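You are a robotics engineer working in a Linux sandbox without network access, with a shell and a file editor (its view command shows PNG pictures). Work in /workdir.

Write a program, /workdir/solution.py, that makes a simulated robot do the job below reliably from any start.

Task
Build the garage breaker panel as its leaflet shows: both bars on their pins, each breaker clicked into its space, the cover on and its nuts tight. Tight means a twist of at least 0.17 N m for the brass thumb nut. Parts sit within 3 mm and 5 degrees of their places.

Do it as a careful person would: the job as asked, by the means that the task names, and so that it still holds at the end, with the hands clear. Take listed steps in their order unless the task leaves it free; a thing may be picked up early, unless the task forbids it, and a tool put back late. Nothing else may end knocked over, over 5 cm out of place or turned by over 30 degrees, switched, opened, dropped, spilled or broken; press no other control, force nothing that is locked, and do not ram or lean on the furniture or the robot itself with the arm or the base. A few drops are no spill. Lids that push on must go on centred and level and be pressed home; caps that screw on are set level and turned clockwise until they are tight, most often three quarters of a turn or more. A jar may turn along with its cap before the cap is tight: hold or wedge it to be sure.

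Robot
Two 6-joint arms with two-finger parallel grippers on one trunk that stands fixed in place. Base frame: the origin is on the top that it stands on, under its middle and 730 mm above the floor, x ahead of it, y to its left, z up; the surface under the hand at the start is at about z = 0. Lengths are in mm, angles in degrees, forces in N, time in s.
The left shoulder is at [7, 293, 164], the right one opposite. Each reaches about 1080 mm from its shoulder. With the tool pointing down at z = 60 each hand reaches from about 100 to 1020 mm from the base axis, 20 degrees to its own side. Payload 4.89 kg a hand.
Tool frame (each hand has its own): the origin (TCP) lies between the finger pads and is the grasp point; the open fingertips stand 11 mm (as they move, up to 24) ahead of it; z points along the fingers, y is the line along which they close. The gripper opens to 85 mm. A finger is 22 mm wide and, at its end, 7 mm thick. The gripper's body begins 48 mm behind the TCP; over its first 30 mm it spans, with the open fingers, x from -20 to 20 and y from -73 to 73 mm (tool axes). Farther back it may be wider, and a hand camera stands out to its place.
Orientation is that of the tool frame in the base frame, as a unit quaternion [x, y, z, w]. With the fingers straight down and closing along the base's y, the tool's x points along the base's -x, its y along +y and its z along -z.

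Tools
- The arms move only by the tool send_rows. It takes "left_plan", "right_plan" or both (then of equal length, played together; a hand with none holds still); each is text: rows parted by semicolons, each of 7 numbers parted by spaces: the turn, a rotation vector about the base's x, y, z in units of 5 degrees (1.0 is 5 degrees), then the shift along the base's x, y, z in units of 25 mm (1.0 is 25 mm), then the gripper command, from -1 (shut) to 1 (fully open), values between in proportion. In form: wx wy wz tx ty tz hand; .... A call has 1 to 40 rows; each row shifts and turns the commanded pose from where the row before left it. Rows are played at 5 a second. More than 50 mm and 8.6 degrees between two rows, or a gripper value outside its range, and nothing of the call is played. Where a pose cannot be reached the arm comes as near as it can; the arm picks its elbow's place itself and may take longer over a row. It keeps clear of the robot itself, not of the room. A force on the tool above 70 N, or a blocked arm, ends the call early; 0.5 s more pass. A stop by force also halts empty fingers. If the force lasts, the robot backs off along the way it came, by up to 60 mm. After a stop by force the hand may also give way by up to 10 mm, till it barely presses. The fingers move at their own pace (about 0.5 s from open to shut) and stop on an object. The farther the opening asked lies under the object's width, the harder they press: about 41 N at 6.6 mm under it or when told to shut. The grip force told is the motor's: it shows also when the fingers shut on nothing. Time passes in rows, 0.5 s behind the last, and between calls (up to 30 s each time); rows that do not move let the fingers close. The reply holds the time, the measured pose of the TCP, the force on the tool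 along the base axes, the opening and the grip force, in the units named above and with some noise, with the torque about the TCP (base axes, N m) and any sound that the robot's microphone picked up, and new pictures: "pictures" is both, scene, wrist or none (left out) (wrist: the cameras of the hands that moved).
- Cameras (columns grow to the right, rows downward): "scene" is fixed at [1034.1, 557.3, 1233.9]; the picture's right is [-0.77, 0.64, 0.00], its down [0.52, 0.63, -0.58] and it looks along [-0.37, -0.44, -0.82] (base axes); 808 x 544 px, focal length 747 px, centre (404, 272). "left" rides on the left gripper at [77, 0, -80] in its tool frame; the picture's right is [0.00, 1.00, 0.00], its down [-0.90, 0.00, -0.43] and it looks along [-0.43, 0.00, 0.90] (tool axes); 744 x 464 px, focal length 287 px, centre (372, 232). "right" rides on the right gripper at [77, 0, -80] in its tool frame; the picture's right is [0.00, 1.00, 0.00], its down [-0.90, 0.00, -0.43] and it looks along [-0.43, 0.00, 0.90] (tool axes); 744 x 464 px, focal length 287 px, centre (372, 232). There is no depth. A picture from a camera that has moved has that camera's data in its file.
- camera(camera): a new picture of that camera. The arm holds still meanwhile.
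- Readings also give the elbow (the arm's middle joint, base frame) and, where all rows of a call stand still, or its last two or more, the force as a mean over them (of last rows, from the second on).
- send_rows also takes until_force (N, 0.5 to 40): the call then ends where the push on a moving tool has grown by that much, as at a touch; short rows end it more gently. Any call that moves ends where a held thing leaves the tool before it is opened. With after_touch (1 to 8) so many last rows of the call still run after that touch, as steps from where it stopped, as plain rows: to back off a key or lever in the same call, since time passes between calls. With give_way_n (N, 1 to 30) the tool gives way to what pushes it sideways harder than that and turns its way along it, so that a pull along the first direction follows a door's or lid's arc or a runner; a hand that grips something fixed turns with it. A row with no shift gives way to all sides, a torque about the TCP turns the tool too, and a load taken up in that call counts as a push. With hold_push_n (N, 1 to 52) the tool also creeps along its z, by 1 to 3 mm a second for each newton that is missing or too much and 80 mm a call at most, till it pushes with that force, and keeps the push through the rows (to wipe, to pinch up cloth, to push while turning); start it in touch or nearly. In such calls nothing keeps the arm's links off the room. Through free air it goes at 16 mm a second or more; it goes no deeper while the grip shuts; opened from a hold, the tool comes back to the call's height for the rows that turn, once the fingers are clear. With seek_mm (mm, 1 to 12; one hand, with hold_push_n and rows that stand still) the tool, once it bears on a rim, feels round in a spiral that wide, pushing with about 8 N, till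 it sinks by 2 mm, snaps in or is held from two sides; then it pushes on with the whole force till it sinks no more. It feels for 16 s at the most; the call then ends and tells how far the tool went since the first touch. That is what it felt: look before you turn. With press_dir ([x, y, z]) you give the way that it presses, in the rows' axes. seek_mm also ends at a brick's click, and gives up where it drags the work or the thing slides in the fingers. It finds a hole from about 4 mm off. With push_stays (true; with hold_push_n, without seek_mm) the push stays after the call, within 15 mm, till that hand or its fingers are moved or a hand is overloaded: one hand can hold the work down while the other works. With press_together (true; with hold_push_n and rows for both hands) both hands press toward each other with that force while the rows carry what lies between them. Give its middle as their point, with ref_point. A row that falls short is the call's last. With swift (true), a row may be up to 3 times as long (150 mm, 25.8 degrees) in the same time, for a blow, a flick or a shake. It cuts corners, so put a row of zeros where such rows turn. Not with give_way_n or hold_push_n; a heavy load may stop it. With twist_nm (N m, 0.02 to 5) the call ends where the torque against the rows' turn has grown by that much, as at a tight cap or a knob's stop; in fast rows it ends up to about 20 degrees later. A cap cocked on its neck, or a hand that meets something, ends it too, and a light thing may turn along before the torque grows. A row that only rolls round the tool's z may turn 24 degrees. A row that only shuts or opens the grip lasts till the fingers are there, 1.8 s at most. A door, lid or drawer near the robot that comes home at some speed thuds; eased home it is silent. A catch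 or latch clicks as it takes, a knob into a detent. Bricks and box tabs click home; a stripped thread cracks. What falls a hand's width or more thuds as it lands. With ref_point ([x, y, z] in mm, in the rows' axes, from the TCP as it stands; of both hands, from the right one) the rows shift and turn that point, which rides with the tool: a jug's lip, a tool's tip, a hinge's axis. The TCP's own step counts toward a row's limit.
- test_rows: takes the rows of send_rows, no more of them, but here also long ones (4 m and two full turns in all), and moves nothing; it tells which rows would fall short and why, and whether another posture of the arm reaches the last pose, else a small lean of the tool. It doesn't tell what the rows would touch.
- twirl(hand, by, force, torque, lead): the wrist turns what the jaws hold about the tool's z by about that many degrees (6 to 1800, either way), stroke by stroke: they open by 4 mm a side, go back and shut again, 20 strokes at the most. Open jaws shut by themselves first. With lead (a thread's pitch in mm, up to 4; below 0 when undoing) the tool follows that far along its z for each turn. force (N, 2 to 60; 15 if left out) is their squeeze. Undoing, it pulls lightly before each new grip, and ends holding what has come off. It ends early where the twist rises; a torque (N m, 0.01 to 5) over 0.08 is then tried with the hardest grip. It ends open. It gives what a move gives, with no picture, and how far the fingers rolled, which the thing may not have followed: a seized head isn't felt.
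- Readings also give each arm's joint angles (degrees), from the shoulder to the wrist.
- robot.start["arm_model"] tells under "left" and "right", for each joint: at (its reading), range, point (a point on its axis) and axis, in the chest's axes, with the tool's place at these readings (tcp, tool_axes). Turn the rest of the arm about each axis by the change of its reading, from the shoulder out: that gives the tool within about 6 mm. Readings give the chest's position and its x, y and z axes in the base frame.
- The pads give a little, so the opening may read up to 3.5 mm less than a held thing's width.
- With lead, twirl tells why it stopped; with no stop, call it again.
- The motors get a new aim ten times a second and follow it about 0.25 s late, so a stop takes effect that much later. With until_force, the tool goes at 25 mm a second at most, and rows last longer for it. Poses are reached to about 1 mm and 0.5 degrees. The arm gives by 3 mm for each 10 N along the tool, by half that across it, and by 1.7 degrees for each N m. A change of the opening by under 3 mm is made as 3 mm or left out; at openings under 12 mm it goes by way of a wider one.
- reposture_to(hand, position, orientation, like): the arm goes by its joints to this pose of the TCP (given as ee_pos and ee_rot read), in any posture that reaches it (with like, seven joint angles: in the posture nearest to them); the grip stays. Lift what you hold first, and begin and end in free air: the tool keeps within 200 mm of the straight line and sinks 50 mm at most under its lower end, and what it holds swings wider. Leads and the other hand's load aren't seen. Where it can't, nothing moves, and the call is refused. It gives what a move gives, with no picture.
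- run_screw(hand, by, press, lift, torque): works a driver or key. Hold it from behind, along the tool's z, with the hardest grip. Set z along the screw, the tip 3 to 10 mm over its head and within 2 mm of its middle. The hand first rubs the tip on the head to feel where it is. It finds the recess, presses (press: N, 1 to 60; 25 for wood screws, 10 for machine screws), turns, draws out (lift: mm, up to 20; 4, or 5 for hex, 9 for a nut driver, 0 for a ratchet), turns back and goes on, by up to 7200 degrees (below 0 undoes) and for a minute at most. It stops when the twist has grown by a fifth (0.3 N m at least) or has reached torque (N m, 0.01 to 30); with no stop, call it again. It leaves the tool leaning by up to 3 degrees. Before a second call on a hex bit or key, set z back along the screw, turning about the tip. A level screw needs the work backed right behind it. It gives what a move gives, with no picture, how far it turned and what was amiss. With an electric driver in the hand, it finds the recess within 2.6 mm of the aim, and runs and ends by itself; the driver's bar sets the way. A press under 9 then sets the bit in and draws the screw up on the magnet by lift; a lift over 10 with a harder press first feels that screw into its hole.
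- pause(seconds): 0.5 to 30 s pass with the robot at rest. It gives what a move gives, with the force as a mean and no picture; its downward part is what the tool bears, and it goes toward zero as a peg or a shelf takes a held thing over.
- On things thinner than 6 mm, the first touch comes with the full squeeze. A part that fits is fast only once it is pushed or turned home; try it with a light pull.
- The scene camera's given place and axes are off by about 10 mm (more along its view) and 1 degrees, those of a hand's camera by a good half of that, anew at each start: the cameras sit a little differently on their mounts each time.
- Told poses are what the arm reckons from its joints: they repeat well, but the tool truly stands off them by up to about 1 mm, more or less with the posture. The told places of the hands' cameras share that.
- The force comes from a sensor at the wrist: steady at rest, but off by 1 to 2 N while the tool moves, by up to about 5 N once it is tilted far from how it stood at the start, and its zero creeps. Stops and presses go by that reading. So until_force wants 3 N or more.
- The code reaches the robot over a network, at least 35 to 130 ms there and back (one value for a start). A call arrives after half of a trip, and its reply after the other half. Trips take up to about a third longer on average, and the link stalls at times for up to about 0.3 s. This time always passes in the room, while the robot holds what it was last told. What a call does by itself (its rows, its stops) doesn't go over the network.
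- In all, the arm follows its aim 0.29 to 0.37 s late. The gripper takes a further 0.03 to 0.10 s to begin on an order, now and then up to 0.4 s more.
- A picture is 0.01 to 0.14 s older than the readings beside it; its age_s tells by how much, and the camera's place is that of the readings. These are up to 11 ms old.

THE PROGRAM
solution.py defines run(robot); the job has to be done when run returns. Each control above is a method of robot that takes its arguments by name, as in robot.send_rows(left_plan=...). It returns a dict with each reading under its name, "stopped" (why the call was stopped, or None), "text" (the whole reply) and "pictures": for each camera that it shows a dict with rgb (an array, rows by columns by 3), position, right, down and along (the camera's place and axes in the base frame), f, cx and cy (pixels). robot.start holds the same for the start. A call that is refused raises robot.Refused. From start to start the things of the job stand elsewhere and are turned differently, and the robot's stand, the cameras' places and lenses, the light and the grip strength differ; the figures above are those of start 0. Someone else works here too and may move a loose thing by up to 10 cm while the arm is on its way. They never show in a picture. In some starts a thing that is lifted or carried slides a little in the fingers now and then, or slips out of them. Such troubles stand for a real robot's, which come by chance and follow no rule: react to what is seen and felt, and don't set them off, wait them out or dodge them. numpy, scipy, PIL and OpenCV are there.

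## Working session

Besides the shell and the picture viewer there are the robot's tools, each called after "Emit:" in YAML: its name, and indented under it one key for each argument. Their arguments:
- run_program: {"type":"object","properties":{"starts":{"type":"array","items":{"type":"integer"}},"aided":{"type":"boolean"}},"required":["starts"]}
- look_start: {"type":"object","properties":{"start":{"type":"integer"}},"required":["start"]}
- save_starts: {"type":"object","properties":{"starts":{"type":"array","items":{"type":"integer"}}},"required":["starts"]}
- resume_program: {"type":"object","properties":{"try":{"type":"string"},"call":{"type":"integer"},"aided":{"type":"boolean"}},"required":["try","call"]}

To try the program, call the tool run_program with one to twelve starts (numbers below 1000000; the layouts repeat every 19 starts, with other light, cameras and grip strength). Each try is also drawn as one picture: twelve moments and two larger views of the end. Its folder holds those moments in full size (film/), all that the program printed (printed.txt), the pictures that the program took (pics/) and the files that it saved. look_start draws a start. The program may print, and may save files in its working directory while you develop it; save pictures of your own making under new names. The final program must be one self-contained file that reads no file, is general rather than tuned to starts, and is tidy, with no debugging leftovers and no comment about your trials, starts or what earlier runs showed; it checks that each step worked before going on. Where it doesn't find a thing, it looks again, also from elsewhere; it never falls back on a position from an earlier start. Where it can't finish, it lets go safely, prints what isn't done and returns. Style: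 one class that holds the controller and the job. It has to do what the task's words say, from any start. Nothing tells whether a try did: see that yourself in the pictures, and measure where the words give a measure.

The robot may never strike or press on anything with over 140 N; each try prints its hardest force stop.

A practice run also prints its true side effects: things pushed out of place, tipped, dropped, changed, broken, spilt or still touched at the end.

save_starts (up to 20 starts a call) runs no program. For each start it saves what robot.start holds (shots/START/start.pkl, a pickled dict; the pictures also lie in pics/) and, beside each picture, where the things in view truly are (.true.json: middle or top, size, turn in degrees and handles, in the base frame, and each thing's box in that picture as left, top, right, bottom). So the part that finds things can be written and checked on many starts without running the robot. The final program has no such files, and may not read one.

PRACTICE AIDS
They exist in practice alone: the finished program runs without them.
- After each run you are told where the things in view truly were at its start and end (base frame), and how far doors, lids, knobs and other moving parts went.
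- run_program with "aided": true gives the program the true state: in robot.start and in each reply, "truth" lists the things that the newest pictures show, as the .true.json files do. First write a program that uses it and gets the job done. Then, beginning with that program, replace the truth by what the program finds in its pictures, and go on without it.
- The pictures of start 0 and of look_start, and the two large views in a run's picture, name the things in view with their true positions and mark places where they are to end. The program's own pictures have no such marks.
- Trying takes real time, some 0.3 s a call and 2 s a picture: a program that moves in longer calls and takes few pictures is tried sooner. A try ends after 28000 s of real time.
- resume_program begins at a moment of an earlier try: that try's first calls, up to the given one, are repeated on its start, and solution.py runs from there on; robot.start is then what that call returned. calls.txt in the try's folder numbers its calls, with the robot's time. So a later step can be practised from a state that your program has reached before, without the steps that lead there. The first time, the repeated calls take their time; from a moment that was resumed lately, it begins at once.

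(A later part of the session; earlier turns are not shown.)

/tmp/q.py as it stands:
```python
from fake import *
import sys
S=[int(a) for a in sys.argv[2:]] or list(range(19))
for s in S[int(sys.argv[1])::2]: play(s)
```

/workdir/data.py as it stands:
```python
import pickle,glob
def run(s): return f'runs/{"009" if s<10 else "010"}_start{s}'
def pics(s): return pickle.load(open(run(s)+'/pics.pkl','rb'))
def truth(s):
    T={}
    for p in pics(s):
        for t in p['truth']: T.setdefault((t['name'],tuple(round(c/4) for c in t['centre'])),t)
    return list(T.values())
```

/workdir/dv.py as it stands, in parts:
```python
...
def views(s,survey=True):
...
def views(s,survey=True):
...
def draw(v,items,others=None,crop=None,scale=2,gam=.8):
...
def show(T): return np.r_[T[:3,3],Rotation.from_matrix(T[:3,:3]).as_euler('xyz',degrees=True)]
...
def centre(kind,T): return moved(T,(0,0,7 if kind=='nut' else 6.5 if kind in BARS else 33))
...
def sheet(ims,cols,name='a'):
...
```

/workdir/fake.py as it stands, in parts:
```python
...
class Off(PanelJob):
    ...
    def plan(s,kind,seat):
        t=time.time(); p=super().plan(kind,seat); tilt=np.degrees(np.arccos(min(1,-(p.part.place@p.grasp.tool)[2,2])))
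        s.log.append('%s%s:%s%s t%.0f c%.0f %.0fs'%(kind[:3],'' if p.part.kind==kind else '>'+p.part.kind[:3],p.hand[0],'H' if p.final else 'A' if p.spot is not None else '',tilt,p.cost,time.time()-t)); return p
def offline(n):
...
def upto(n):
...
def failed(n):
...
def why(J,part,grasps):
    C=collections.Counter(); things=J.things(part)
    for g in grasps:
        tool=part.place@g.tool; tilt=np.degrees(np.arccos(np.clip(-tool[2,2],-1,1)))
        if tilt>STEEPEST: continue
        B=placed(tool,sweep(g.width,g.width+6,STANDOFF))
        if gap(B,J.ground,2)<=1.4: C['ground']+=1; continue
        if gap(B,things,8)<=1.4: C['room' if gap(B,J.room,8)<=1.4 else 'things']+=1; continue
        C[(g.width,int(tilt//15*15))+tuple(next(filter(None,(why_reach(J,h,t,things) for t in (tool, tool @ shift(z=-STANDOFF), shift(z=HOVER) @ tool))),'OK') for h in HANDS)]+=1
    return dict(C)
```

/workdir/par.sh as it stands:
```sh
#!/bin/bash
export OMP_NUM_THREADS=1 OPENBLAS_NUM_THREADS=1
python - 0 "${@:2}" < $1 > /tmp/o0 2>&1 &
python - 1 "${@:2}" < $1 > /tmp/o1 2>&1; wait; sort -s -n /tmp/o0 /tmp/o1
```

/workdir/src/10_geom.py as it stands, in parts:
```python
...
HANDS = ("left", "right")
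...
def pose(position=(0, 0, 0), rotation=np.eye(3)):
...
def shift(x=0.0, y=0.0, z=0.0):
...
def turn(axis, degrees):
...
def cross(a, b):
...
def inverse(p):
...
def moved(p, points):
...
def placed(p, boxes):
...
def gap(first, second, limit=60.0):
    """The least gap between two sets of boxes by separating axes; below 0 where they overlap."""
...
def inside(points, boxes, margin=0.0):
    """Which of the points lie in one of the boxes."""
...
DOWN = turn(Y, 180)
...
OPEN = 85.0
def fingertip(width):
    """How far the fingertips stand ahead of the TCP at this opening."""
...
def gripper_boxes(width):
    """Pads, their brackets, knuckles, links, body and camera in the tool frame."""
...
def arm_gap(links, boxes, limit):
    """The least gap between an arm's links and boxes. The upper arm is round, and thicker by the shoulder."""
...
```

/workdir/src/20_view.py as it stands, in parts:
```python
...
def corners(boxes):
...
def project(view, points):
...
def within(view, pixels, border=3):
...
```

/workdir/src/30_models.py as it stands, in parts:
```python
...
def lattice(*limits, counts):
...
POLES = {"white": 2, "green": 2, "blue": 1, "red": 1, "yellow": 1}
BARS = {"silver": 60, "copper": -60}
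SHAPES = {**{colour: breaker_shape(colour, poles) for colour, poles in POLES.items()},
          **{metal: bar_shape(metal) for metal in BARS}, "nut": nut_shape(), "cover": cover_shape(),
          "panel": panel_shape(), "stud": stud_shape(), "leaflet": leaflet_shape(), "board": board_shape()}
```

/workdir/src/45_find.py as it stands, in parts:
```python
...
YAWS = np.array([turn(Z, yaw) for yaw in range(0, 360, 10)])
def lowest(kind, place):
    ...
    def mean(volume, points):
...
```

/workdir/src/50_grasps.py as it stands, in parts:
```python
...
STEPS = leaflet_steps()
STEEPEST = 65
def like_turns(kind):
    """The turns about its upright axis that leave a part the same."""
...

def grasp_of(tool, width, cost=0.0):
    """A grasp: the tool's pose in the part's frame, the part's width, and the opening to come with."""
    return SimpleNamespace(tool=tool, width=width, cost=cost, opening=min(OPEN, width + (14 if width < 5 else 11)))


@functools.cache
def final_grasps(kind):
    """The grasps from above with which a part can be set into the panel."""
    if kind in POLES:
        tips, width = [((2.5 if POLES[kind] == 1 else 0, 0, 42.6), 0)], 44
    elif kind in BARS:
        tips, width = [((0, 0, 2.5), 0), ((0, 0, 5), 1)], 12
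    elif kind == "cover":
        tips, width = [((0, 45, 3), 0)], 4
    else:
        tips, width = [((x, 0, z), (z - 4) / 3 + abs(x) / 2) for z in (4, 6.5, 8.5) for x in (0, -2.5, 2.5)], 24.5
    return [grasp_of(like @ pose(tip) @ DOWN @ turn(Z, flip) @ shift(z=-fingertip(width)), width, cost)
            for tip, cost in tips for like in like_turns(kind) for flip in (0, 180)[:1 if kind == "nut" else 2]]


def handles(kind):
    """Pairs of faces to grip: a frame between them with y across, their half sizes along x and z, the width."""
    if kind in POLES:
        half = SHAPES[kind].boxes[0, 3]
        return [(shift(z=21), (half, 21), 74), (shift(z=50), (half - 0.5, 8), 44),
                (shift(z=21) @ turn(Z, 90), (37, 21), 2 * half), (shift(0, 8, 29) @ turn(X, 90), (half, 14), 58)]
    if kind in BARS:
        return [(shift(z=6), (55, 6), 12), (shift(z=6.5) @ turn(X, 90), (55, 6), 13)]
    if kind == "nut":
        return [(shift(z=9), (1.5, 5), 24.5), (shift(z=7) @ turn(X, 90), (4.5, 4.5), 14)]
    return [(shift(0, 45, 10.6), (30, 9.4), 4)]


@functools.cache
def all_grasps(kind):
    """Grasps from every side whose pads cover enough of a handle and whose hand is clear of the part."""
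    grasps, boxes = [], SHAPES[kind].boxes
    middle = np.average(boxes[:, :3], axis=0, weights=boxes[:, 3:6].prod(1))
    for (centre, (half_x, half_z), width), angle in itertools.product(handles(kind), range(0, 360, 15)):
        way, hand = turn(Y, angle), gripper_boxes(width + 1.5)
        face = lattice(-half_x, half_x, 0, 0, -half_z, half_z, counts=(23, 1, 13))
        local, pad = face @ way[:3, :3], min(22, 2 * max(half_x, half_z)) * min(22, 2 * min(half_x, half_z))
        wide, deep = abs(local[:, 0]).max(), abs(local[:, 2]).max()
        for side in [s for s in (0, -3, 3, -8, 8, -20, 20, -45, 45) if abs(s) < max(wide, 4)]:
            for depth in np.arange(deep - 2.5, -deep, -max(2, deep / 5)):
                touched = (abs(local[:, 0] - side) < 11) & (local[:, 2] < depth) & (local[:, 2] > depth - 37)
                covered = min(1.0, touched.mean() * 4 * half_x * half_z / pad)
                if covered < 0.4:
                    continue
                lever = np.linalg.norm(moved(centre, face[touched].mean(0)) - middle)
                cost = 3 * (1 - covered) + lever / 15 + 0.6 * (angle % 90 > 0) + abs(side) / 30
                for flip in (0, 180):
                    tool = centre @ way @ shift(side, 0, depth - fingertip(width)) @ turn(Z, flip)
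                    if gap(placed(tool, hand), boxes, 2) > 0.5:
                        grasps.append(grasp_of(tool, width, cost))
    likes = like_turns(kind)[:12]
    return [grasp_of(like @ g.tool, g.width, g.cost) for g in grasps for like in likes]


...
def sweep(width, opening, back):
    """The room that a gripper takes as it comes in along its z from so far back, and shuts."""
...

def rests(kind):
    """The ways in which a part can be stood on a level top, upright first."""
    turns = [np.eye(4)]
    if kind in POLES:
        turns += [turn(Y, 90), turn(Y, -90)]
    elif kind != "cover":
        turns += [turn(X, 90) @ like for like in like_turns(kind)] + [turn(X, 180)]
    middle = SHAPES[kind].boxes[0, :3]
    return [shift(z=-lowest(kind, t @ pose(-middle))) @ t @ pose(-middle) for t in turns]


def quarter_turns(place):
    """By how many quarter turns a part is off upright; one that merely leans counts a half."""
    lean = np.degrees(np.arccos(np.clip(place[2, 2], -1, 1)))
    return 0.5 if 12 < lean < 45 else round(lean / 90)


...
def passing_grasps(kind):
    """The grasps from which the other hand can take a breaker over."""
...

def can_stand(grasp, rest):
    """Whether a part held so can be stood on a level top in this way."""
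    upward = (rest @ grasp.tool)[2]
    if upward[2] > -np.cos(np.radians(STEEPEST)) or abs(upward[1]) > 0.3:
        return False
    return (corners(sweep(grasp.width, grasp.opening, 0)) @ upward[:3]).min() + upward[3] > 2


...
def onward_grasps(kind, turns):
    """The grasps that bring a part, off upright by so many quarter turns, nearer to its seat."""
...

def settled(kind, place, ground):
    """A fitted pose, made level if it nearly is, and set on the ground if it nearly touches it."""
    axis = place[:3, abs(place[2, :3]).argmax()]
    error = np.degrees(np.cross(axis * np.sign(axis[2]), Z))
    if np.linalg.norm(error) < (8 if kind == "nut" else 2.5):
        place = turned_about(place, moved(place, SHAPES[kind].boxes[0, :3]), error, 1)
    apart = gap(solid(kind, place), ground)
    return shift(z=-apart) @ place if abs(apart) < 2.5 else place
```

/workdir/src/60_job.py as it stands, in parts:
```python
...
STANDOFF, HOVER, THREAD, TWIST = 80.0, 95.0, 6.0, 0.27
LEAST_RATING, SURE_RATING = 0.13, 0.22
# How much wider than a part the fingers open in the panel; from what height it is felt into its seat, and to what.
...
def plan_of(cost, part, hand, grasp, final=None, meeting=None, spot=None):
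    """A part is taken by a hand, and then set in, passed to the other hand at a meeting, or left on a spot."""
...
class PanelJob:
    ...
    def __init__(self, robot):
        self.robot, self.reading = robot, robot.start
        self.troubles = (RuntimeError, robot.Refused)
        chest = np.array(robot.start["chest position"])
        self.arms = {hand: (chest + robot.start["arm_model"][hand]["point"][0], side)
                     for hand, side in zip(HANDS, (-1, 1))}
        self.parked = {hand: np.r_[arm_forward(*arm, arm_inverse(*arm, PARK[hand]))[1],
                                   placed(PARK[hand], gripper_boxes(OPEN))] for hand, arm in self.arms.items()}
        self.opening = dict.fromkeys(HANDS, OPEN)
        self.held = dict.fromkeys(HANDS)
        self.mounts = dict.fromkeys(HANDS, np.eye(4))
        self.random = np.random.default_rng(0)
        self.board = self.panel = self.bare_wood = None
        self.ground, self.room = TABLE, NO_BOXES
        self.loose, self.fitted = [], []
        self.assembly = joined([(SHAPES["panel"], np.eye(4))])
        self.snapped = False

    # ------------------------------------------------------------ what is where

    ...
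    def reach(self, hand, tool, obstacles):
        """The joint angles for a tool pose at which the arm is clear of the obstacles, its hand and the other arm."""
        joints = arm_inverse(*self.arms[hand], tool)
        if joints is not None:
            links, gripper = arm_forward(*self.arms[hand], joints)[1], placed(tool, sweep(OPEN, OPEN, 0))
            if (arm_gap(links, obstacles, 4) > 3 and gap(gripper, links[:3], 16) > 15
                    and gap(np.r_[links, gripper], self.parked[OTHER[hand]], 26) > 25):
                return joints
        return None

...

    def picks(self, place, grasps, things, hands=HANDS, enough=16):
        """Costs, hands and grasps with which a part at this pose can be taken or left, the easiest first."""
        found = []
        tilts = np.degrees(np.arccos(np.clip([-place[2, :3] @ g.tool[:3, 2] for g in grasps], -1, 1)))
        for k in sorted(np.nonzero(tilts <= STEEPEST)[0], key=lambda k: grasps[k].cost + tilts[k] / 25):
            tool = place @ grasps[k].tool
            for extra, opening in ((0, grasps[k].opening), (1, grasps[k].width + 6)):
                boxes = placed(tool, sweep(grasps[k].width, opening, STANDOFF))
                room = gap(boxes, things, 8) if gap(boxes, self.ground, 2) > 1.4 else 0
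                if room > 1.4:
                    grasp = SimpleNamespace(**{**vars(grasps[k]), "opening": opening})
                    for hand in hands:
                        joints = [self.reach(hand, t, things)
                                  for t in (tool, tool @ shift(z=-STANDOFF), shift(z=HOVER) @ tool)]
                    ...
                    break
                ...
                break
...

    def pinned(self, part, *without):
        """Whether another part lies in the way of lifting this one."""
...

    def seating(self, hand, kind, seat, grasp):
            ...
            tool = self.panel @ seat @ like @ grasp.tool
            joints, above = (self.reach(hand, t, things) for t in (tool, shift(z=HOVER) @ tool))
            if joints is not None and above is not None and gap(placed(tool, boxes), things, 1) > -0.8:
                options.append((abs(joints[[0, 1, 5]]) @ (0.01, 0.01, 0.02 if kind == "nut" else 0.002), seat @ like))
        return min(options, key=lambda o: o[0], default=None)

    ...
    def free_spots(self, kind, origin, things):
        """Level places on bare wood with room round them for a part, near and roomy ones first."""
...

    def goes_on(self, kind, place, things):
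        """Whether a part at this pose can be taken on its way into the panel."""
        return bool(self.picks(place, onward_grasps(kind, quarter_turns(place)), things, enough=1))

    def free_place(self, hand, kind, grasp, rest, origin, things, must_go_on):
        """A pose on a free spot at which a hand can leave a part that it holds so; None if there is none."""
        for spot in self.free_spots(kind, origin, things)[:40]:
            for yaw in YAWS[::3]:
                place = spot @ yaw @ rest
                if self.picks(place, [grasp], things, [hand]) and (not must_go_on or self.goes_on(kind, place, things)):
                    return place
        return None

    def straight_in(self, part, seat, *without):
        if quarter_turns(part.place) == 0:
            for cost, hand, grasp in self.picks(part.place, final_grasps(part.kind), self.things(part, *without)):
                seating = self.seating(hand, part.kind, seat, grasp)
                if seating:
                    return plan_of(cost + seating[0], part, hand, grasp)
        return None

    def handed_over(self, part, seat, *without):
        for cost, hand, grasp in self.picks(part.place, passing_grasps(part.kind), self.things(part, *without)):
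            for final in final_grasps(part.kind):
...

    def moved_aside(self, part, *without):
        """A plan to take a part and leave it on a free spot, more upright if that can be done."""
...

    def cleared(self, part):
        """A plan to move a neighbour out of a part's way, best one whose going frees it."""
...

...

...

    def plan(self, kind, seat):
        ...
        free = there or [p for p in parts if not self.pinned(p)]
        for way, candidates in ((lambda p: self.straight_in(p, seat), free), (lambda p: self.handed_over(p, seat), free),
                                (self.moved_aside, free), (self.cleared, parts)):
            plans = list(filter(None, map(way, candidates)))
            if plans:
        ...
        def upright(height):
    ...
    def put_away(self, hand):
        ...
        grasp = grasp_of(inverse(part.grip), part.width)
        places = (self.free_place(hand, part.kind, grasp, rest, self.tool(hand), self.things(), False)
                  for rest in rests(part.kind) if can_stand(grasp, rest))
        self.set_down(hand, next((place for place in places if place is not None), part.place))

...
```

View /workdir/v/a.png

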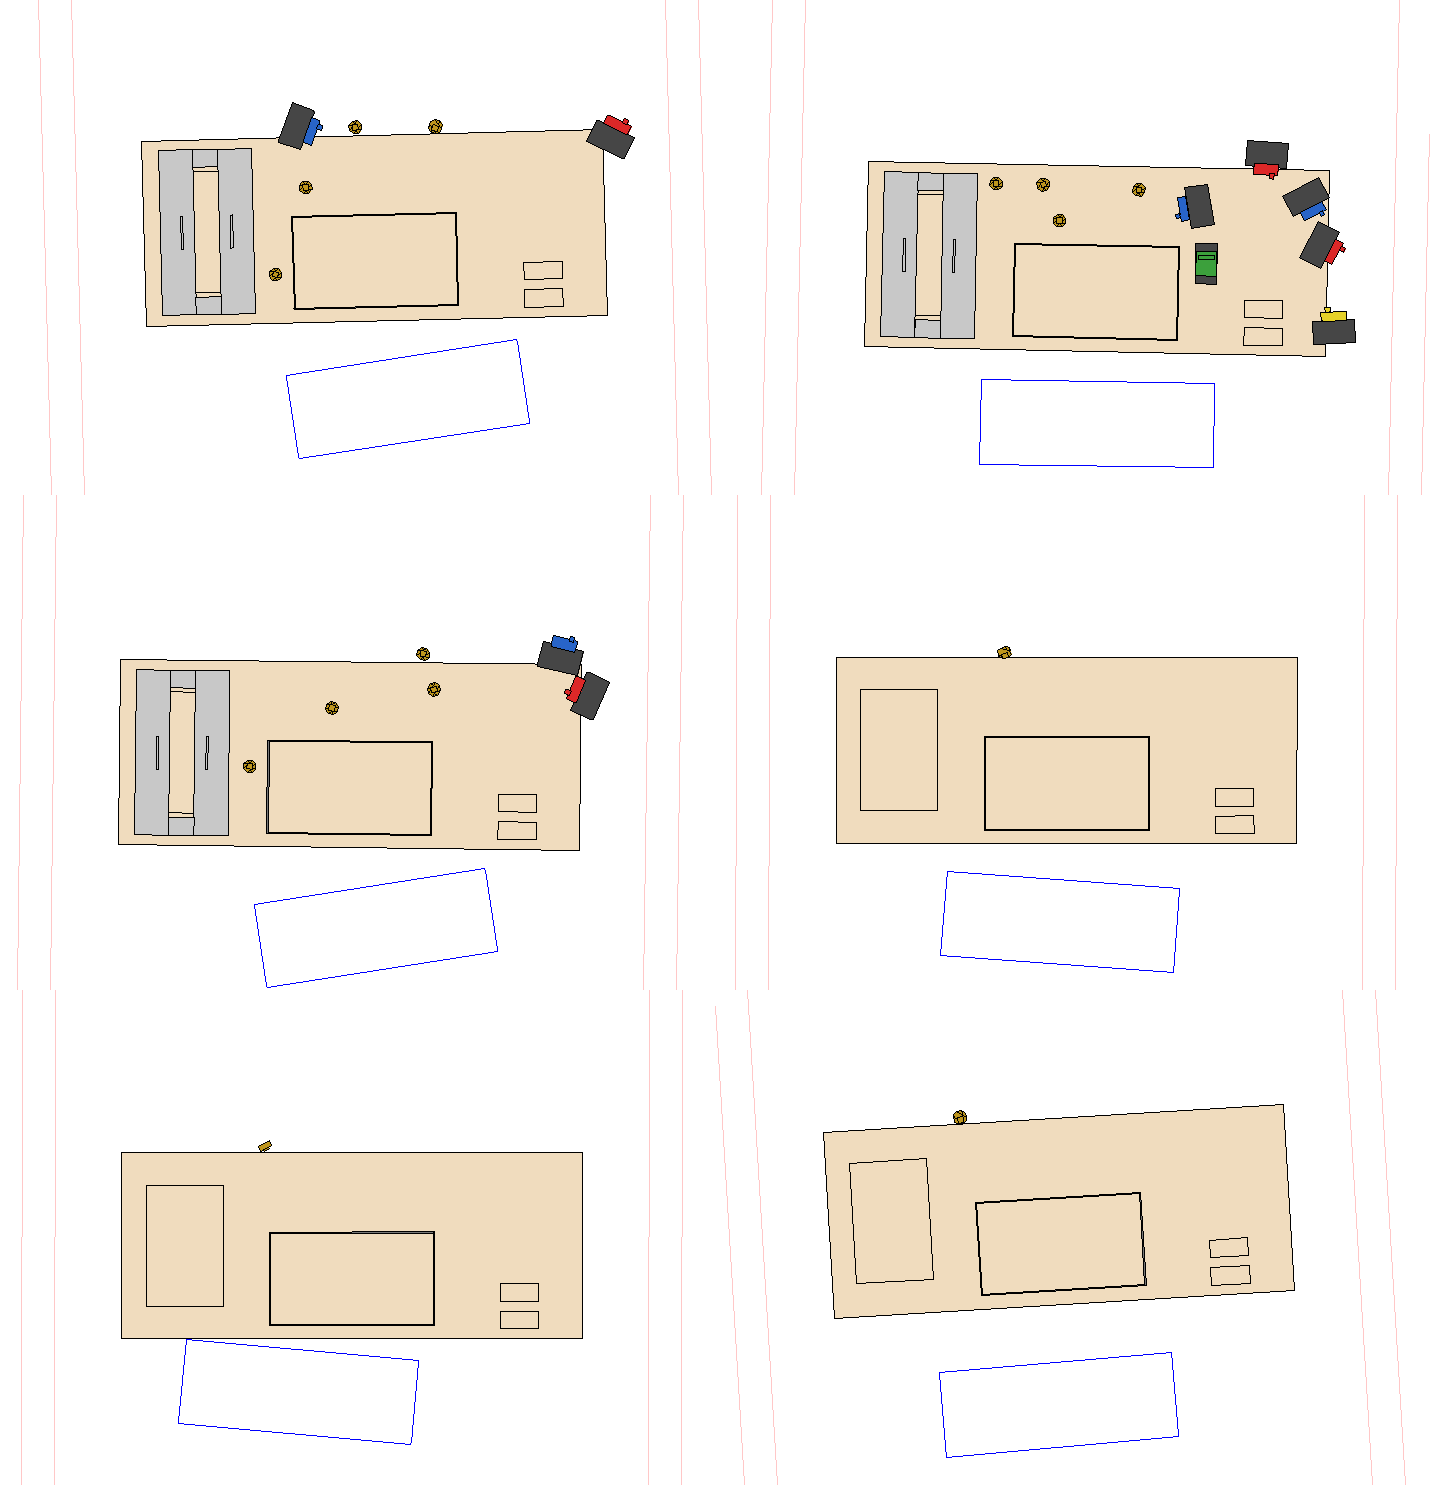

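```bash
cd /workdir && python - <<'E'
def rep(f,a,b,n=1):
    s=open(f).read(); assert s.count(a)==n,(a,s.count(a)); open(f,'w').write(s.replace(a,b))
G='src/50_grasps.py'; J='src/60_job.py'
rep(G,"return [(shift(z=9), (1.5, 5), 24.5), (shift(z=7) @ turn(X, 90), (4.5, 4.5), 14)]","return [(shift(z=9), (0.5, 5), 24.5), (shift(z=7) @ turn(X, 90), (4, 4), 14)]")
rep(G,"""        for side in [s for s in (0, -3, 3, -8, 8, -20, 20, -45, 45) if abs(s) < max(wide, 4)]:
            for depth in np.arange(deep - 2.5, -deep, -max(2, deep / 5)):
                touched = (abs(local[:, 0] - side) < 11) & (local[:, 2] < depth) & (local[:, 2] > depth - 37)
""","""        margin, first = (2, deep + 3.5) if kind == "nut" else (0, deep - 2.5)
        for side in [s for s in (0, -3.5, 3.5, -7, 7, -20, 20, -45, 45) if abs(s) < max(wide, 8)]:
            for depth in np.arange(first, -deep, -max(2, deep / 5)):
                touched = (abs(local[:, 0] - side) < 11 - margin) & (abs(local[:, 2] - depth + 18) < 18 - margin)
""")
rep(J,"""        tilts = np.degrees(np.arccos(np.clip([-place[2, :3] @ g.tool[:3, 2] for g in grasps], -1, 1)))
        for k in sorted(np.nonzero(tilts <= STEEPEST)[0], key=lambda k: grasps[k].cost + tilts[k] / 25):
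            tool = place @ grasps[k].tool
""","""        if not grasps:
            return found
        tools = place @ np.array([g.tool for g in grasps])
        tilts = np.degrees(np.arccos(np.clip(-tools[:, 2, 2], -1, 1)))
        grounded = inside(moved(place, [g.tips for g in grasps]), self.ground, 1.4).any(1)
        for k in sorted(np.nonzero((tilts <= STEEPEST) & ~grounded)[0], key=lambda k: grasps[k].cost + tilts[k] / 25):
            tool = tools[k]
""")
rep(G,"""    return SimpleNamespace(tool=tool, width=width, cost=cost, opening=min(OPEN, width + (14 if width < 5 else 11)))
""","""    tips = moved(tool, [(x, y * (width / 2 + 7), fingertip(width + 1)) for x in (-11, 11) for y in (-1, 1)])
    return SimpleNamespace(tool=tool, width=width, cost=cost, tips=tips,
                           opening=min(OPEN, width + (14 if width < 5 else 11)))
""")
E
cat > /tmp/p.py <<'E'
from fake import *
import sys
t=time.time(); A=all_grasps('nut'); print(len(A),time.time()-t,len(all_grasps('red')),len(passing_grasps('red')),time.time()-t)
t=time.time(); print(len(onward_grasps('nut',1)),len(onward_grasps('nut',2)),len(onward_grasps('nut',.5)),time.time()-t)
for s in [[2,7],[12,1]][int(sys.argv[1])]:
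    J=failed(s); kind=STEPS[len(J.fitted)][0]
    for p in J.loose:
        if p.kind==kind:
            print(s,kind,show(p.place).round(),'qt',quarter_turns(p.place),'pinned',J.pinned(p))
            print(s,'   all',why(J,p,all_grasps(kind)))
E
time ./par.sh /tmp/p.py
```

```text
1 red [ 727. -452.   21.  117.   77.   91.] qt 1 pinned False
1    all {'ground': 510, (74, 45, 'ik', 'leaf-20'): 7, (74, 30, 'ik', 'leaf-10'): 8, (74, 30, 'ik', 'leaf0'): 8, (74, 15, 'ik', 'links'): 22, (74, 15, 'ik', 'leaf0'): 2, (74, 0, 'ik', 'leaf0'): 12, (74, 0, 'ik', 'links'): 22, (74, 0, 'ik', 'leaf-10'): 14, 'room': 154, (74, 0, 'ik', 'ik'): 12, (44, 0, 'ik', 'leaf-10'): 8, (58, 60, 'ik', 'leaf-50'): 9, (58, 45, 'ik', 'leaf-40'): 14, (58, 30, 'ik', 'leaf-20'): 16, (58, 15, 'ik', 'leaf-20'): 10, (58, 15, 'ik', 'leaf-10'): 10, (58, 0, 'ik', 'leaf-10'): 40}
2 nut [763. 203.   3.  34.  -0.  97.] qt 0.5 pinned False
2    all {'ground': 5737, (24.5, 60, 'ik', 'ik'): 9, (24.5, 45, 'ik', 'ik'): 8, (24.5, 30, 'leaf-20', 'ik'): 12, (24.5, 30, 'ik', 'ik'): 2, (24.5, 15, 'leaf-10', 'ik'): 8, (24.5, 0, 'leaf-10', 'ik'): 19, (24.5, 0, 'ik', 'ik'): 7, (24.5, 0, 'leaf-20', 'ik'): 4, (24.5, 0, 'leaf-10', 'leaf-50'): 22, (24.5, 15, 'leaf0', 'ik'): 2, (24.5, 15, 'leaf-10', 'leaf-30'): 6, (24.5, 15, 'ik', 'leaf-50'): 2, (24.5, 15, 'leaf-10', 'leaf-20'): 4, (24.5, 15, 'leaf-10', 'leaf-50'): 2, (24.5, 30, 'leaf-10', 'leaf-20'): 2, 'things': 2, (24.5, 30, 'ik', 'leaf-40'): 1, (24.5, 30, 'leaf-20', 'leaf-20'): 1}
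7 nut [709. 164.  11.  90.   0. 118.] qt 1 pinned False
7    all {'ground': 6168}
12 nut [706. 122.   7.  60.  -0. 104.] qt 1 pinned False
12    all {'ground': 7080, (24.5, 45, 'leaf-30', 'ik'): 2, (24.5, 30, 'leaf-40', 'ik'): 2, (24.5, 15, 'leaf-30', 'ik'): 1, (24.5, 15, 'leaf-30', 'leaf-20'): 1, (24.5, 15, 'leaf-40', 'ik'): 2, (24.5, 15, 'leaf-40', 'leaf-20'): 2, (24.5, 15, 'leaf-20', 'ik'): 2, (24.5, 0, 'leaf-10', 'leaf-40'): 4}
1104 15360 1104 1.604865550994873
1104 15360 1104 1.63240385055542
20544 0.45432400703430176 4588 2056 2.4368066787719727
20544 0.45909643173217773 4588 2056 2.4588236808776855
real	0m6.344s
user	0m12.190s
sys	0m0.125s
```

```bash
cd /workdir && cat > /tmp/t.py <<'E'
from fake import *
import data
ims=[]
for s,pt in ((2,(763,203)),(7,(709,164)),(12,(706,122))):
    J=failed(s)
    print(s,[ (t['centre'],t['size'],t['foot_top_z']) for t in data.truth(s) if t['name'].startswith('brass') and np.hypot(t['centre'][0]-pt[0],t['centre'][1]-pt[1])<30])
    p=[p for p in J.loose if p.kind=='nut'][0]
    print('  est centre',centre('nut',p.place),'in board',moved(inverse(J.board),centre('nut',p.place)),'leaflet',corners(J.room[:1])[0].round())
    V=[v for v in views(s,False) if within(v,project(v,centre('nut',p.place)),10)]
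    V=sorted(V,key=lambda v:np.linalg.norm(v.camera[:3,3]-p.place[:3,3]))[:4]
    for v in V: ims.append(draw(v,[(SHAPES['nut'],p.place)],crop=(centre('nut',p.place),150),scale=8))
sheet(ims,4)
E
python - < /tmp/t.py
```

```text
2 []
  est centre [766.77 203.94   8.76] in board [ 168.53 -179.86    8.82] leaflet [[ 338. -180.    2.]
 [ 342. -180.    4.]
 [ 189. -193.  262.]
 [ 192. -193.  264.]
 [ 300.  242.    2.]
 [ 304.  243.    4.]
 [ 151.  229.  262.]
 [ 154.  229.  264.]]
7 []
  est centre [714.82 167.35  11.2 ] in board [ 157.54 -179.83   11.28] leaflet [[ 323. -111.    2.]
 [ 326. -111.    4.]
 [ 173.  -97.  262.]
 [ 177.  -97.  264.]
 [ 362.  311.    2.]
 [ 365.  311.    4.]
 [ 212.  325.  262.]
 [ 216.  325.  264.]]
12 [([714.0, 124.0, 9.0], [25.0, 25.0, 14.0], [-6.0, 25.0])]
  est centre [711.59 123.57  10.94] in board [ 113.01 -175.78   10.89] leaflet [[ 281. -195.    2.]
 [ 284. -195.    4.]
 [ 131. -184.  262.]
 [ 135. -184.  264.]
 [ 312.  228.    2.]
 [ 316.  228.    4.]
 [ 162.  239.  262.]
 [ 166.  239.  264.]]
```

View /workdir/v/a.png

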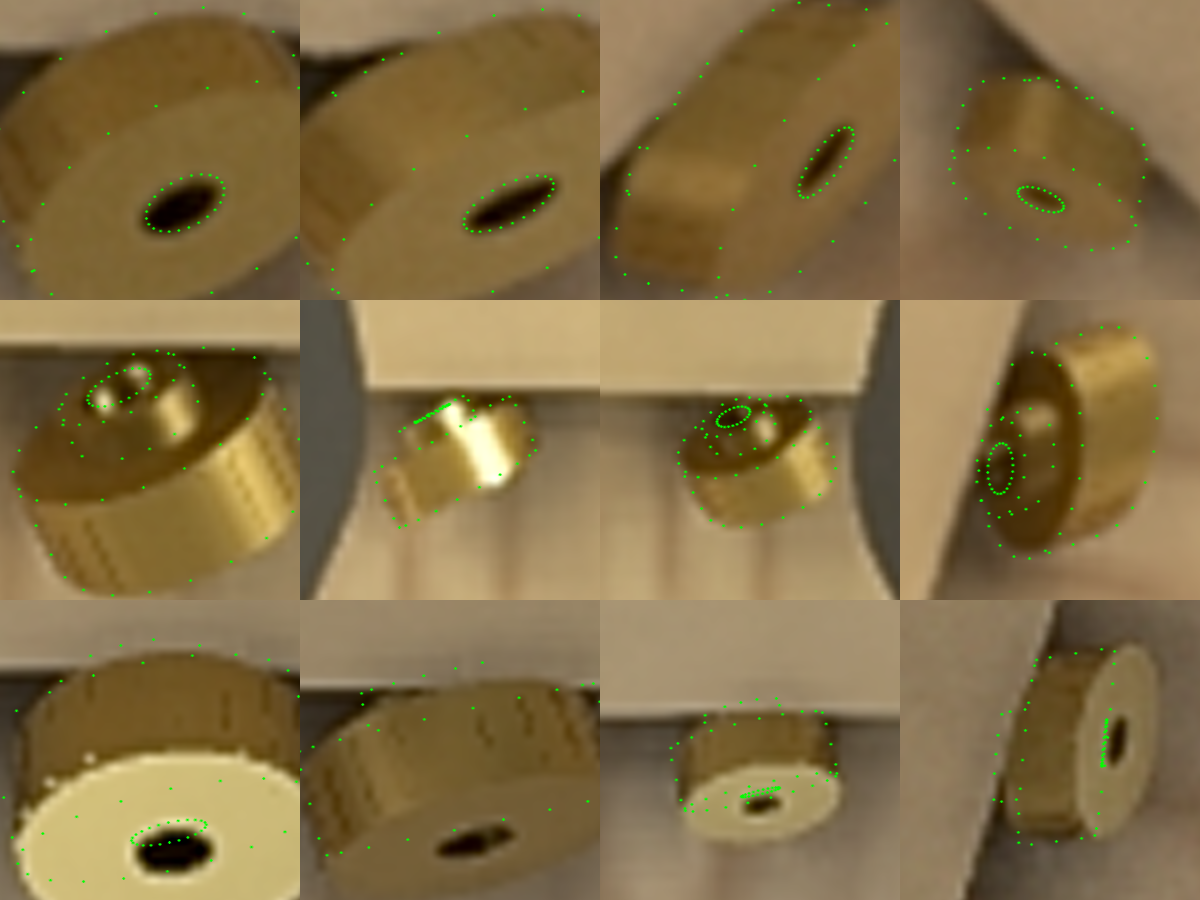

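```bash
cd /workdir && python - <<'E'
import re
def rep(f,a,b,n=1):
    s=open(f).read(); assert s.count(a)==n,(a,s.count(a)); open(f,'w').write(s.replace(a,b))
def between(f,a,b,new):
    s=open(f).read(); i=s.index(a); j=s.index(b,i); open(f,'w').write(s[:i]+new+s[j:])
G='src/50_grasps.py'; J='src/60_job.py'
between(G,'def grasp_of(','@functools.cache\ndef sweep','''def grasp_of(tool, width, cost=0.0):
    """A grasp: the tool's pose in the part's frame, the part's width, and the opening to come with."""
    tips = moved(tool, [(x, y * (width / 2 + 7), fingertip(width + 1)) for x in (-11, 11) for y in (-1, 1)])
    return SimpleNamespace(tool=tool, width=width, cost=cost, tips=tips,
                           opening=min(OPEN, width + (14 if width < 5 else 11)))


def flips(kind):
    """The hand may come either way round, which for a round part is one of its like turns."""
    return [turn(Z, flip) for flip in ((0,) if kind == "nut" else (0, 180))]


@functools.cache
def final_grasps(kind):
    """The grasps from above with which a part can be set into the panel."""
    if kind in POLES:
        tips, width = [((2.5 if POLES[kind] == 1 else 0, 0, 42.6), 0)], 44
    elif kind in BARS:
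        tips, width = [((0, 0, 2.5), 0), ((0, 0, 5), 1)], 12
    elif kind == "cover":
        tips, width = [((0, 45, 3), 0)], 4
    else:
        tips, width = [((x, 0, z), (z - 4) / 3 + abs(x) / 2) for z in (4, 6.5, 8.5) for x in (0, -2.5, 2.5)], 24.5
    return [grasp_of(pose(tip) @ DOWN @ flip @ shift(z=-fingertip(width)), width, cost)
            for tip, cost in tips for flip in flips(kind)]


def handles(kind):
    """Pairs of faces to grip: a frame between them with y across, half sizes along x and z, width, cost."""
    if kind in POLES:
        half = SHAPES[kind].boxes[0, 3]
        return [(shift(z=21), (half, 21), 74, 0), (shift(z=50), (half - 0.5, 8), 44, 0),
                (shift(z=21) @ turn(Z, 90), (37, 21), 2 * half, 0), (shift(0, 8, 29) @ turn(X, 90), (half, 14), 58, 0)]
    if kind in BARS:
        return [(shift(z=6), (55, 6), 12, 0), (shift(z=6.5) @ turn(X, 90), (55, 6), 13, 0)]
    if kind == "nut":
        askew = [(shift(z=9) @ turn(X, angle), (0.5, 3), 26.3, 6) for angle in (-15, 15)]
        return [(shift(z=9), (0.5, 5), 24.5, 0), (shift(z=7) @ turn(X, 90), (6, 6), 14, 2)] + askew
    return [(shift(0, 45, 10.6), (30, 9.4), 4, 0)]


@functools.cache
def all_grasps(kind):
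    """Grasps from every side whose pads cover enough of a handle and whose hand is clear of the part."""
    grasps, boxes = [], SHAPES[kind].boxes
    middle = np.average(boxes[:, :3], axis=0, weights=boxes[:, 3:6].prod(1))
    for (centre, (half_x, half_z), width, extra), angle in itertools.product(handles(kind), range(0, 360, 15)):
        way, hand = turn(Y, angle), gripper_boxes(width + 1.5)
        face = lattice(-half_x, half_x, 0, 0, -half_z, half_z, counts=(23, 1, 13))
        local, pad = face @ way[:3, :3], min(22, 2 * max(half_x, half_z)) * min(22, 2 * min(half_x, half_z))
        wide, deep = abs(local[:, 0]).max(), abs(local[:, 2]).max()
        margin = 2 if half_x < 1 else 0
        for side in [s for s in (0, -3.5, 3.5, -7, 7, -20, 20, -45, 45) if abs(s) < max(wide, 8)]:
            for depth in np.arange(deep + (3.5 if margin else -2.5), -deep, -max(2, deep / 5)):
                touched = (abs(local[:, 0] - side) < 11 - margin) & (abs(local[:, 2] - depth + 18) < 18 - margin)
                covered = min(1.0, touched.mean() * 4 * half_x * half_z / pad)
                if covered < (0.4 if margin or kind != "nut" else 0.25):
                    continue
                lever = np.linalg.norm(moved(centre, face[touched].mean(0)) - middle)
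                cost = extra + 3 * (1 - covered) + lever / 15 + 0.6 * (angle % 90 > 0) + abs(side) / (6 if margin else 30)
                for flip in flips(kind):
                    tool = centre @ way @ shift(side, 0, depth - fingertip(width)) @ flip
                    if gap(placed(tool, hand), boxes, 2) > 0.5 - margin:
                        grasps.append(grasp_of(tool, width, cost))
    return grasps


''')
between(G,'def rests(kind):','def quarter_turns','''def rests(kind, grasp):
    """The ways in which a part that is held so can be stood on a level top, the most upright first."""
    turns = [np.eye(4)]
    if kind in POLES:
        turns += [turn(Y, 90), turn(Y, -90)]
    elif kind in BARS:
        turns += [turn(X, 90), turn(X, -90), turn(X, 180)]
    elif kind == "nut":
        across = grasp.tool[:3, 1] if abs(grasp.tool[2, 1]) < 0.7 else cross(grasp.tool[:3, 2], Z)
        level = turn(Z, np.degrees(np.arctan2(across[0], across[1])))
        turns += [turn(Y, 90) @ level, turn(Y, -90) @ level, turn(X, 180)]
    found, hand = [], corners(sweep(grasp.width, grasp.opening, 0))
    for rest in (t @ pose(-SHAPES[kind].boxes[0, :3]) for t in turns):
        upward = (rest @ grasp.tool)[2]
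        if upward[2] < -np.cos(np.radians(STEEPEST)) and abs(upward[1]) < 0.3:
            low = lowest(kind, rest)
            if (hand @ upward[:3]).min() + upward[3] > low + 2:
                found.append(shift(z=-low) @ rest)
    return found


''')
between(G,'def can_stand(','def settled(','''@functools.cache
def standing_grasps(kind, turns):
    """The grasps with which a part can be left so many quarter turns off upright."""
    return [g for g in all_grasps(kind) + final_grasps(kind) if turns in map(quarter_turns, rests(kind, g))]


def onward_grasps(kind, turns):
    """The grasps that bring a part, off upright by so many quarter turns, nearer to its seat."""
    if turns == 0:
        return final_grasps(kind)
    if kind in POLES and turns <= 1:
        return passing_grasps(kind)
    return standing_grasps(kind, int(turns - 0.5))


''')
between(J,'    def picks(','    def pinned(','''    def picks(self, kind, place, grasps, things, hands=HANDS, enough=16):
        """Costs, hands and grasps with which a part at this pose can be taken or left, the easiest first."""
        found, likes = [], np.array(like_turns(kind))
        tools = (place @ likes)[:, None] @ np.reshape([g.tool for g in grasps], (-1, 4, 4))
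        tips = np.reshape([g.tips for g in grasps], (-1, 4, 3))
        grounded = inside(np.array([moved(place @ like, tips) for like in likes]), self.ground, 1.4).any(-1)
        tilts = np.degrees(np.arccos(np.clip(-tools[..., 2, 2], -1, 1)))
        costs = tilts / 25 + [g.cost for g in grasps]
        for i, k in sorted(zip(*np.nonzero((tilts <= STEEPEST) & ~grounded)), key=costs.__getitem__):
            grasp = grasp_of(likes[i] @ grasps[k].tool, grasps[k].width)
            for extra, grasp.opening in ((0, grasp.opening), (1, grasp.width + 6)):
                boxes = placed(tools[i, k], sweep(grasp.width, grasp.opening, STANDOFF))
                room = gap(boxes, things, 8) if gap(boxes, self.ground, 2) > 1.4 else 0
                if room > 1.4:
                    strains = ((hand, self.strain(hand, tools[i, k], things)) for hand in hands)
                    found += [(costs[i, k] + extra + (8 - room) / 3 + strain, hand, grasp)
                              for hand, strain in strains if strain is not None]
                    break
            if len(found) >= enough:
                break
        return sorted(found, key=lambda f: f[0])

    def strain(self, hand, tool, things, roll_cost=0.002):
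        """The cost of the posture for a tool pose; None if the arm cannot get there from behind and from above."""
        joints = self.reach(hand, tool, things)
        if joints is None or any(self.reach(hand, t, things) is None
                                 for t in (tool @ shift(z=-STANDOFF), shift(z=HOVER) @ tool)):
            return None
        return abs(joints[[0, 1, 5]]) @ (0.01, 0.01, roll_cost)

''')
rep(J,"""            joints, above = (self.reach(hand, t, things) for t in (tool, shift(z=HOVER) @ tool))
            if joints is not None and above is not None and gap(placed(tool, boxes), things, 1) > -0.8:
                options.append((abs(joints[[0, 1, 5]]) @ (0.01, 0.01, 0.02 if kind == "nut" else 0.002), seat @ like))
""","""            strain = self.strain(hand, tool, things, 0.02 if kind == "nut" else 0.002)
            if strain is not None and gap(placed(tool, boxes), things, 1) > -0.8:
                options.append((strain, seat @ like))
""")
between(J,'    def goes_on(','    def straight_in(','''    def goes_on(self, kind, place, things):
        """Whether a part at this pose can be taken on its way into the panel."""
        return bool(self.picks(kind, place, onward_grasps(kind, quarter_turns(place)), things, enough=1))

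    def free_place(self, hand, kind, grasp, rest, origin, must_go_on):
        """A pose on a free spot at which a hand can leave a part that it holds so; None if there is none."""
        things, fingers, tries = self.things(), sweep(grasp.width, grasp.width + 11, STANDOFF), 0
        for spot, yaw in itertools.product(self.free_spots(kind, origin, things)[:40], YAWS[::3]):
            place = spot @ yaw @ rest
            boxes = placed(place @ grasp.tool, fingers)
            if (gap(boxes, things, 6) > 5 and gap(boxes, self.ground, 2) > 1.4
                    and self.strain(hand, place @ grasp.tool, things) is not None):
                if not must_go_on or self.goes_on(kind, place, things):
                    return place
                tries += 1
                if tries > 40:
                    break
        return None

''')
rep(J,"self.picks(part.place, final_grasps","self.picks(part.kind, part.place, final_grasps")
rep(J,"self.picks(part.place, passing_grasps","self.picks(part.kind, part.place, passing_grasps")
between(J,'    def moved_aside(','    def cleared(','''    def moved_aside(self, part):
        """A plan to take a part and leave it on a free spot, more upright if that can be done."""
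        for turns in range(int(quarter_turns(part.place) + 0.5) + 1):
            picks = self.picks(part.kind, part.place, standing_grasps(part.kind, turns), self.things(part))
            options = [(cost + 2 * (1 + (rest @ grasp.tool)[2, 2]), hand, grasp, rest) for cost, hand, grasp in picks
                       for rest in rests(part.kind, grasp) if quarter_turns(rest) == turns]
            for cost, hand, grasp, rest in sorted(options, key=lambda o: o[0])[:8]:
                spot = self.free_place(hand, part.kind, grasp, rest, part.place, True)
                if spot is not None:
                    return plan_of(cost + 5 * turns, part, hand, grasp, spot=spot)
        return None

''')
rep(J,"def straight_in(self, part, seat, *without):","def straight_in(self, part, seat):")
rep(J,"def handed_over(self, part, seat, *without):","def handed_over(self, part, seat):")
rep(J,"self.things(part, *without)):","self.things(part)):",2)
rep(J,"""        for way, candidates in ((lambda p: self.straight_in(p, seat), free), (lambda p: self.handed_over(p, seat), free),
                                (self.moved_aside, free), (self.cleared, parts)):
            plans""","""        ways = ((lambda p: self.straight_in(p, seat), free), (lambda p: self.handed_over(p, seat), free),
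                (self.moved_aside, free), (self.cleared, parts))
        for self.margin, (way, candidates) in itertools.product(ARM_MARGINS, ways):
            plans""")
rep(J,"arm_gap(links, obstacles, 4) > 3 and","arm_gap(links, obstacles, 6) > self.margin and")
rep(J,"        self.snapped = False\n\n","        self.margin, self.snapped = ARM_MARGINS[0], False\n\n")
rep(J,"LEAST_RATING, SURE_RATING =","ARM_MARGINS = (4.0, 0.5)\nLEAST_RATING, SURE_RATING =")
rep(J,"""        places = (self.free_place(hand, part.kind, grasp, rest, self.tool(hand), self.things(), False)
                  for rest in rests(part.kind) if can_stand(grasp, rest))
""","""        places = (self.free_place(hand, part.kind, grasp, rest, self.tool(hand), False)
                  for rest in rests(part.kind, grasp))
""")
s=open('fake.py').read()
s=s.replace("""    for g in grasps:
        tool=part.place@g.tool;""","""    for g,like in itertools.product(grasps,like_turns(part.kind)):
        tool=part.place@like@g.tool;""").replace("'%s%s:%s%s t%.0f c%.0f %.0fs'%(","'%s%s:%s%s t%.0f c%.0f %.0fs%s'%(").replace("p.cost,time.time()-t))","p.cost,time.time()-t,' TIGHT' if s.margin<2 else ''))")
open('fake.py','w').write(s)
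E
cp plan_test.txt /tmp/q.py; time timeout 560 ./par.sh /tmp/q.py 1 4 6 7 12 14 18 15 2 11 | sed -E 's/(sil|cop|whi|blu|red|yel|gre|cov|nut):[lr]H? t[0-9]+ c[0-9]+ [0-4]s;? //g'
```

```text
1 FAIL no red part can be taken 21s rows 1426 calls 160 pics 41 cop:rA t0 c5 1s; {}
2 OK 21s rows 2422 calls 278 pics 70 nut:rA t15 c4 2s; nut:lA t22 c6 2s TIGHT; {('links', 'lift'): np.float64(2.4)}
4 FAIL no clear way for the left hand 21s rows 900 calls 99 pics 26 yel:rA t31 c10 6s TIGHT; {}
6 FAIL no nut part can be taken 52s rows 2348 calls 263 pics 67 yel:lA t3 c8 1s; nut:rA t15 c3 11s; {}
7 FAIL no nut part can be taken 26s rows 2172 calls 253 pics 69 yel:rA t15 c3 0s; blu:rA t48 c4 1s; nut:rA t34 c3 4s; {}
11 FAIL no nut part can be taken 28s rows 2311 calls 266 pics 67 red:rA t20 c9 1s; nut:lA t30 c5 5s; {}
12 FAIL no nut part can be taken 44s rows 2457 calls 279 pics 72 blu:rA t17 c9 1s; nut:lA t15 c3 5s; nut:lA t15 c3 15s TIGHT; {('links', 'set_down>back_off'): -10.7, ('links', 'set_down>close_looks>travel'): 2.9}
14 FAIL no red part can be taken 17s rows 1644 calls 175 pics 46 cop:rA t0 c3 1s; yel:rA t33 c5 1s; {}
15 FAIL no nut part can be taken 19s rows 1989 calls 231 pics 56 {}
18 FAIL no nut part can be taken 64s rows 1880 calls 224 pics 57 red:rA t13 c3 0s; {}
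real	3m23.105s
user	5m2.425s
sys	0m5.709s
```

```bash
cd /workdir && cat > /tmp/t.py <<'E'
from fake import *
for t in (0,1,2):
    G=standing_grasps('nut',t); print(t,len(G),collections.Counter((g.width,int(round(np.degrees(np.arccos(-g.tool[2,2]))))) for g in G))
J=upto(15)
for p in J.loose:
    print(show(p.place).round(),quarter_turns(p.place))
    for t in (0,1): print(t,why(J,p,standing_grasps('nut',t)))
E
python - < /tmp/t.py
```

```text
0 55 Counter({(24.5, 0): 24, (24.5, 15): 14, (24.5, 45): 8, (24.5, 30): 6, (24.5, 60): 3})
1 878 Counter({(14, 90): 548, (26.3, 104): 40, (26.3, 76): 40, (26.3, 90): 32, (26.3, 133): 24, (26.3, 47): 24, (26.3, 119): 20, (26.3, 61): 20, (24.5, 105): 18, (24.5, 75): 18, (24.5, 90): 16, (24.5, 135): 14, (24.5, 45): 14, (24.5, 120): 10, (24.5, 60): 10, (26.3, 33): 10, (26.3, 147): 10, (24.5, 30): 5, (24.5, 150): 5})
2 5 Counter({(24.5, 180): 5})
[699. 127.  11.  90.   0.  83.] 1
0 {'ground': 113}
1 {'ground': 7329, (24.5, 15, 'OK', 'OK'): 5, (24.5, 0, 'OK', 'OK'): 4, (24.5, 15, 'OK', 'leaf-20'): 1, (24.5, 15, 'OK', 'leaf-50'): 5, (24.5, 0, 'OK', 'leaf-20'): 5, (24.5, 0, 'OK', 'leaf0'): 4, (24.5, 0, 'leaf0', 'leaf-10'): 4, (24.5, 0, 'leaf0', 'leaf0'): 2, (24.5, 15, 'leaf-10', 'leaf-50'): 3, (24.5, 30, 'leaf-20', 'ik'): 4, (24.5, 45, 'ik', 'ik'): 9, (24.5, 45, 'leaf-30', 'ik'): 3, (24.5, 60, 'ik', 'ik'): 5, (24.5, 30, 'ik', 'ik'): 4, (24.5, 15, 'ik', 'leaf-50'): 8, (24.5, 0, 'ik', 'leaf-20'): 5, (24.5, 0, 'ik', 'OK'): 4, (24.5, 15, 'ik', 'leaf-20'): 1, (24.5, 15, 'ik', 'OK'): 5, (24.5, 30, 'ik', 'links'): 3, 'things': 6, (14, 0, 'OK', 'leaf-20'): 58, (14, 0, 'OK', 'leaf-10'): 10, (26.3, 15, 'OK', 'OK'): 14, (26.3, 0, 'OK', 'OK'): 12, (26.3, 15, 'OK', 'leaf-10'): 4, (26.3, 0, 'OK', 'leaf-20'): 11, (26.3, 15, 'OK', 'leaf-50'): 8, (26.3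, 0, 'OK', 'leaf0'): 2, (26.3, 0, 'leaf0', 'leaf-10'): 4, (26.3, 0, 'leaf0', 'leaf0'): 2, (26.3, 15, 'leaf-10', 'leaf-50'): 6, (26.3, 15, 'leaf-20', 'leaf-30'): 2, (26.3, 15, 'leaf-10', 'ik'): 8, (26.3, 30, 'leaf-20', 'ik'): 6, (26.3, 45, 'leaf-20', 'ik'): 12, (26.3, 45, 'leaf-10', 'ik'): 1, (26.3, 30, 'leaf-30', 'ik'): 4, (26.3, 60, 'ik', 'ik'): 9, (26.3, 45, 'ik', 'ik'): 6, (26.3, 15, 'ik', 'leaf-50'): 2, (26.3, 0, 'ik', 'leaf-20'): 1, (26.3, 15, 'OK', 'leaf-30'): 2, (26.3, 45, 'ik', 'leaf0'): 1, (26.3, 15, 'leaf-20', 'leaf-50'): 2, (26.3, 30, 'links', 'links'): 3, (26.3, 45, 'links', 'links'): 1}
```

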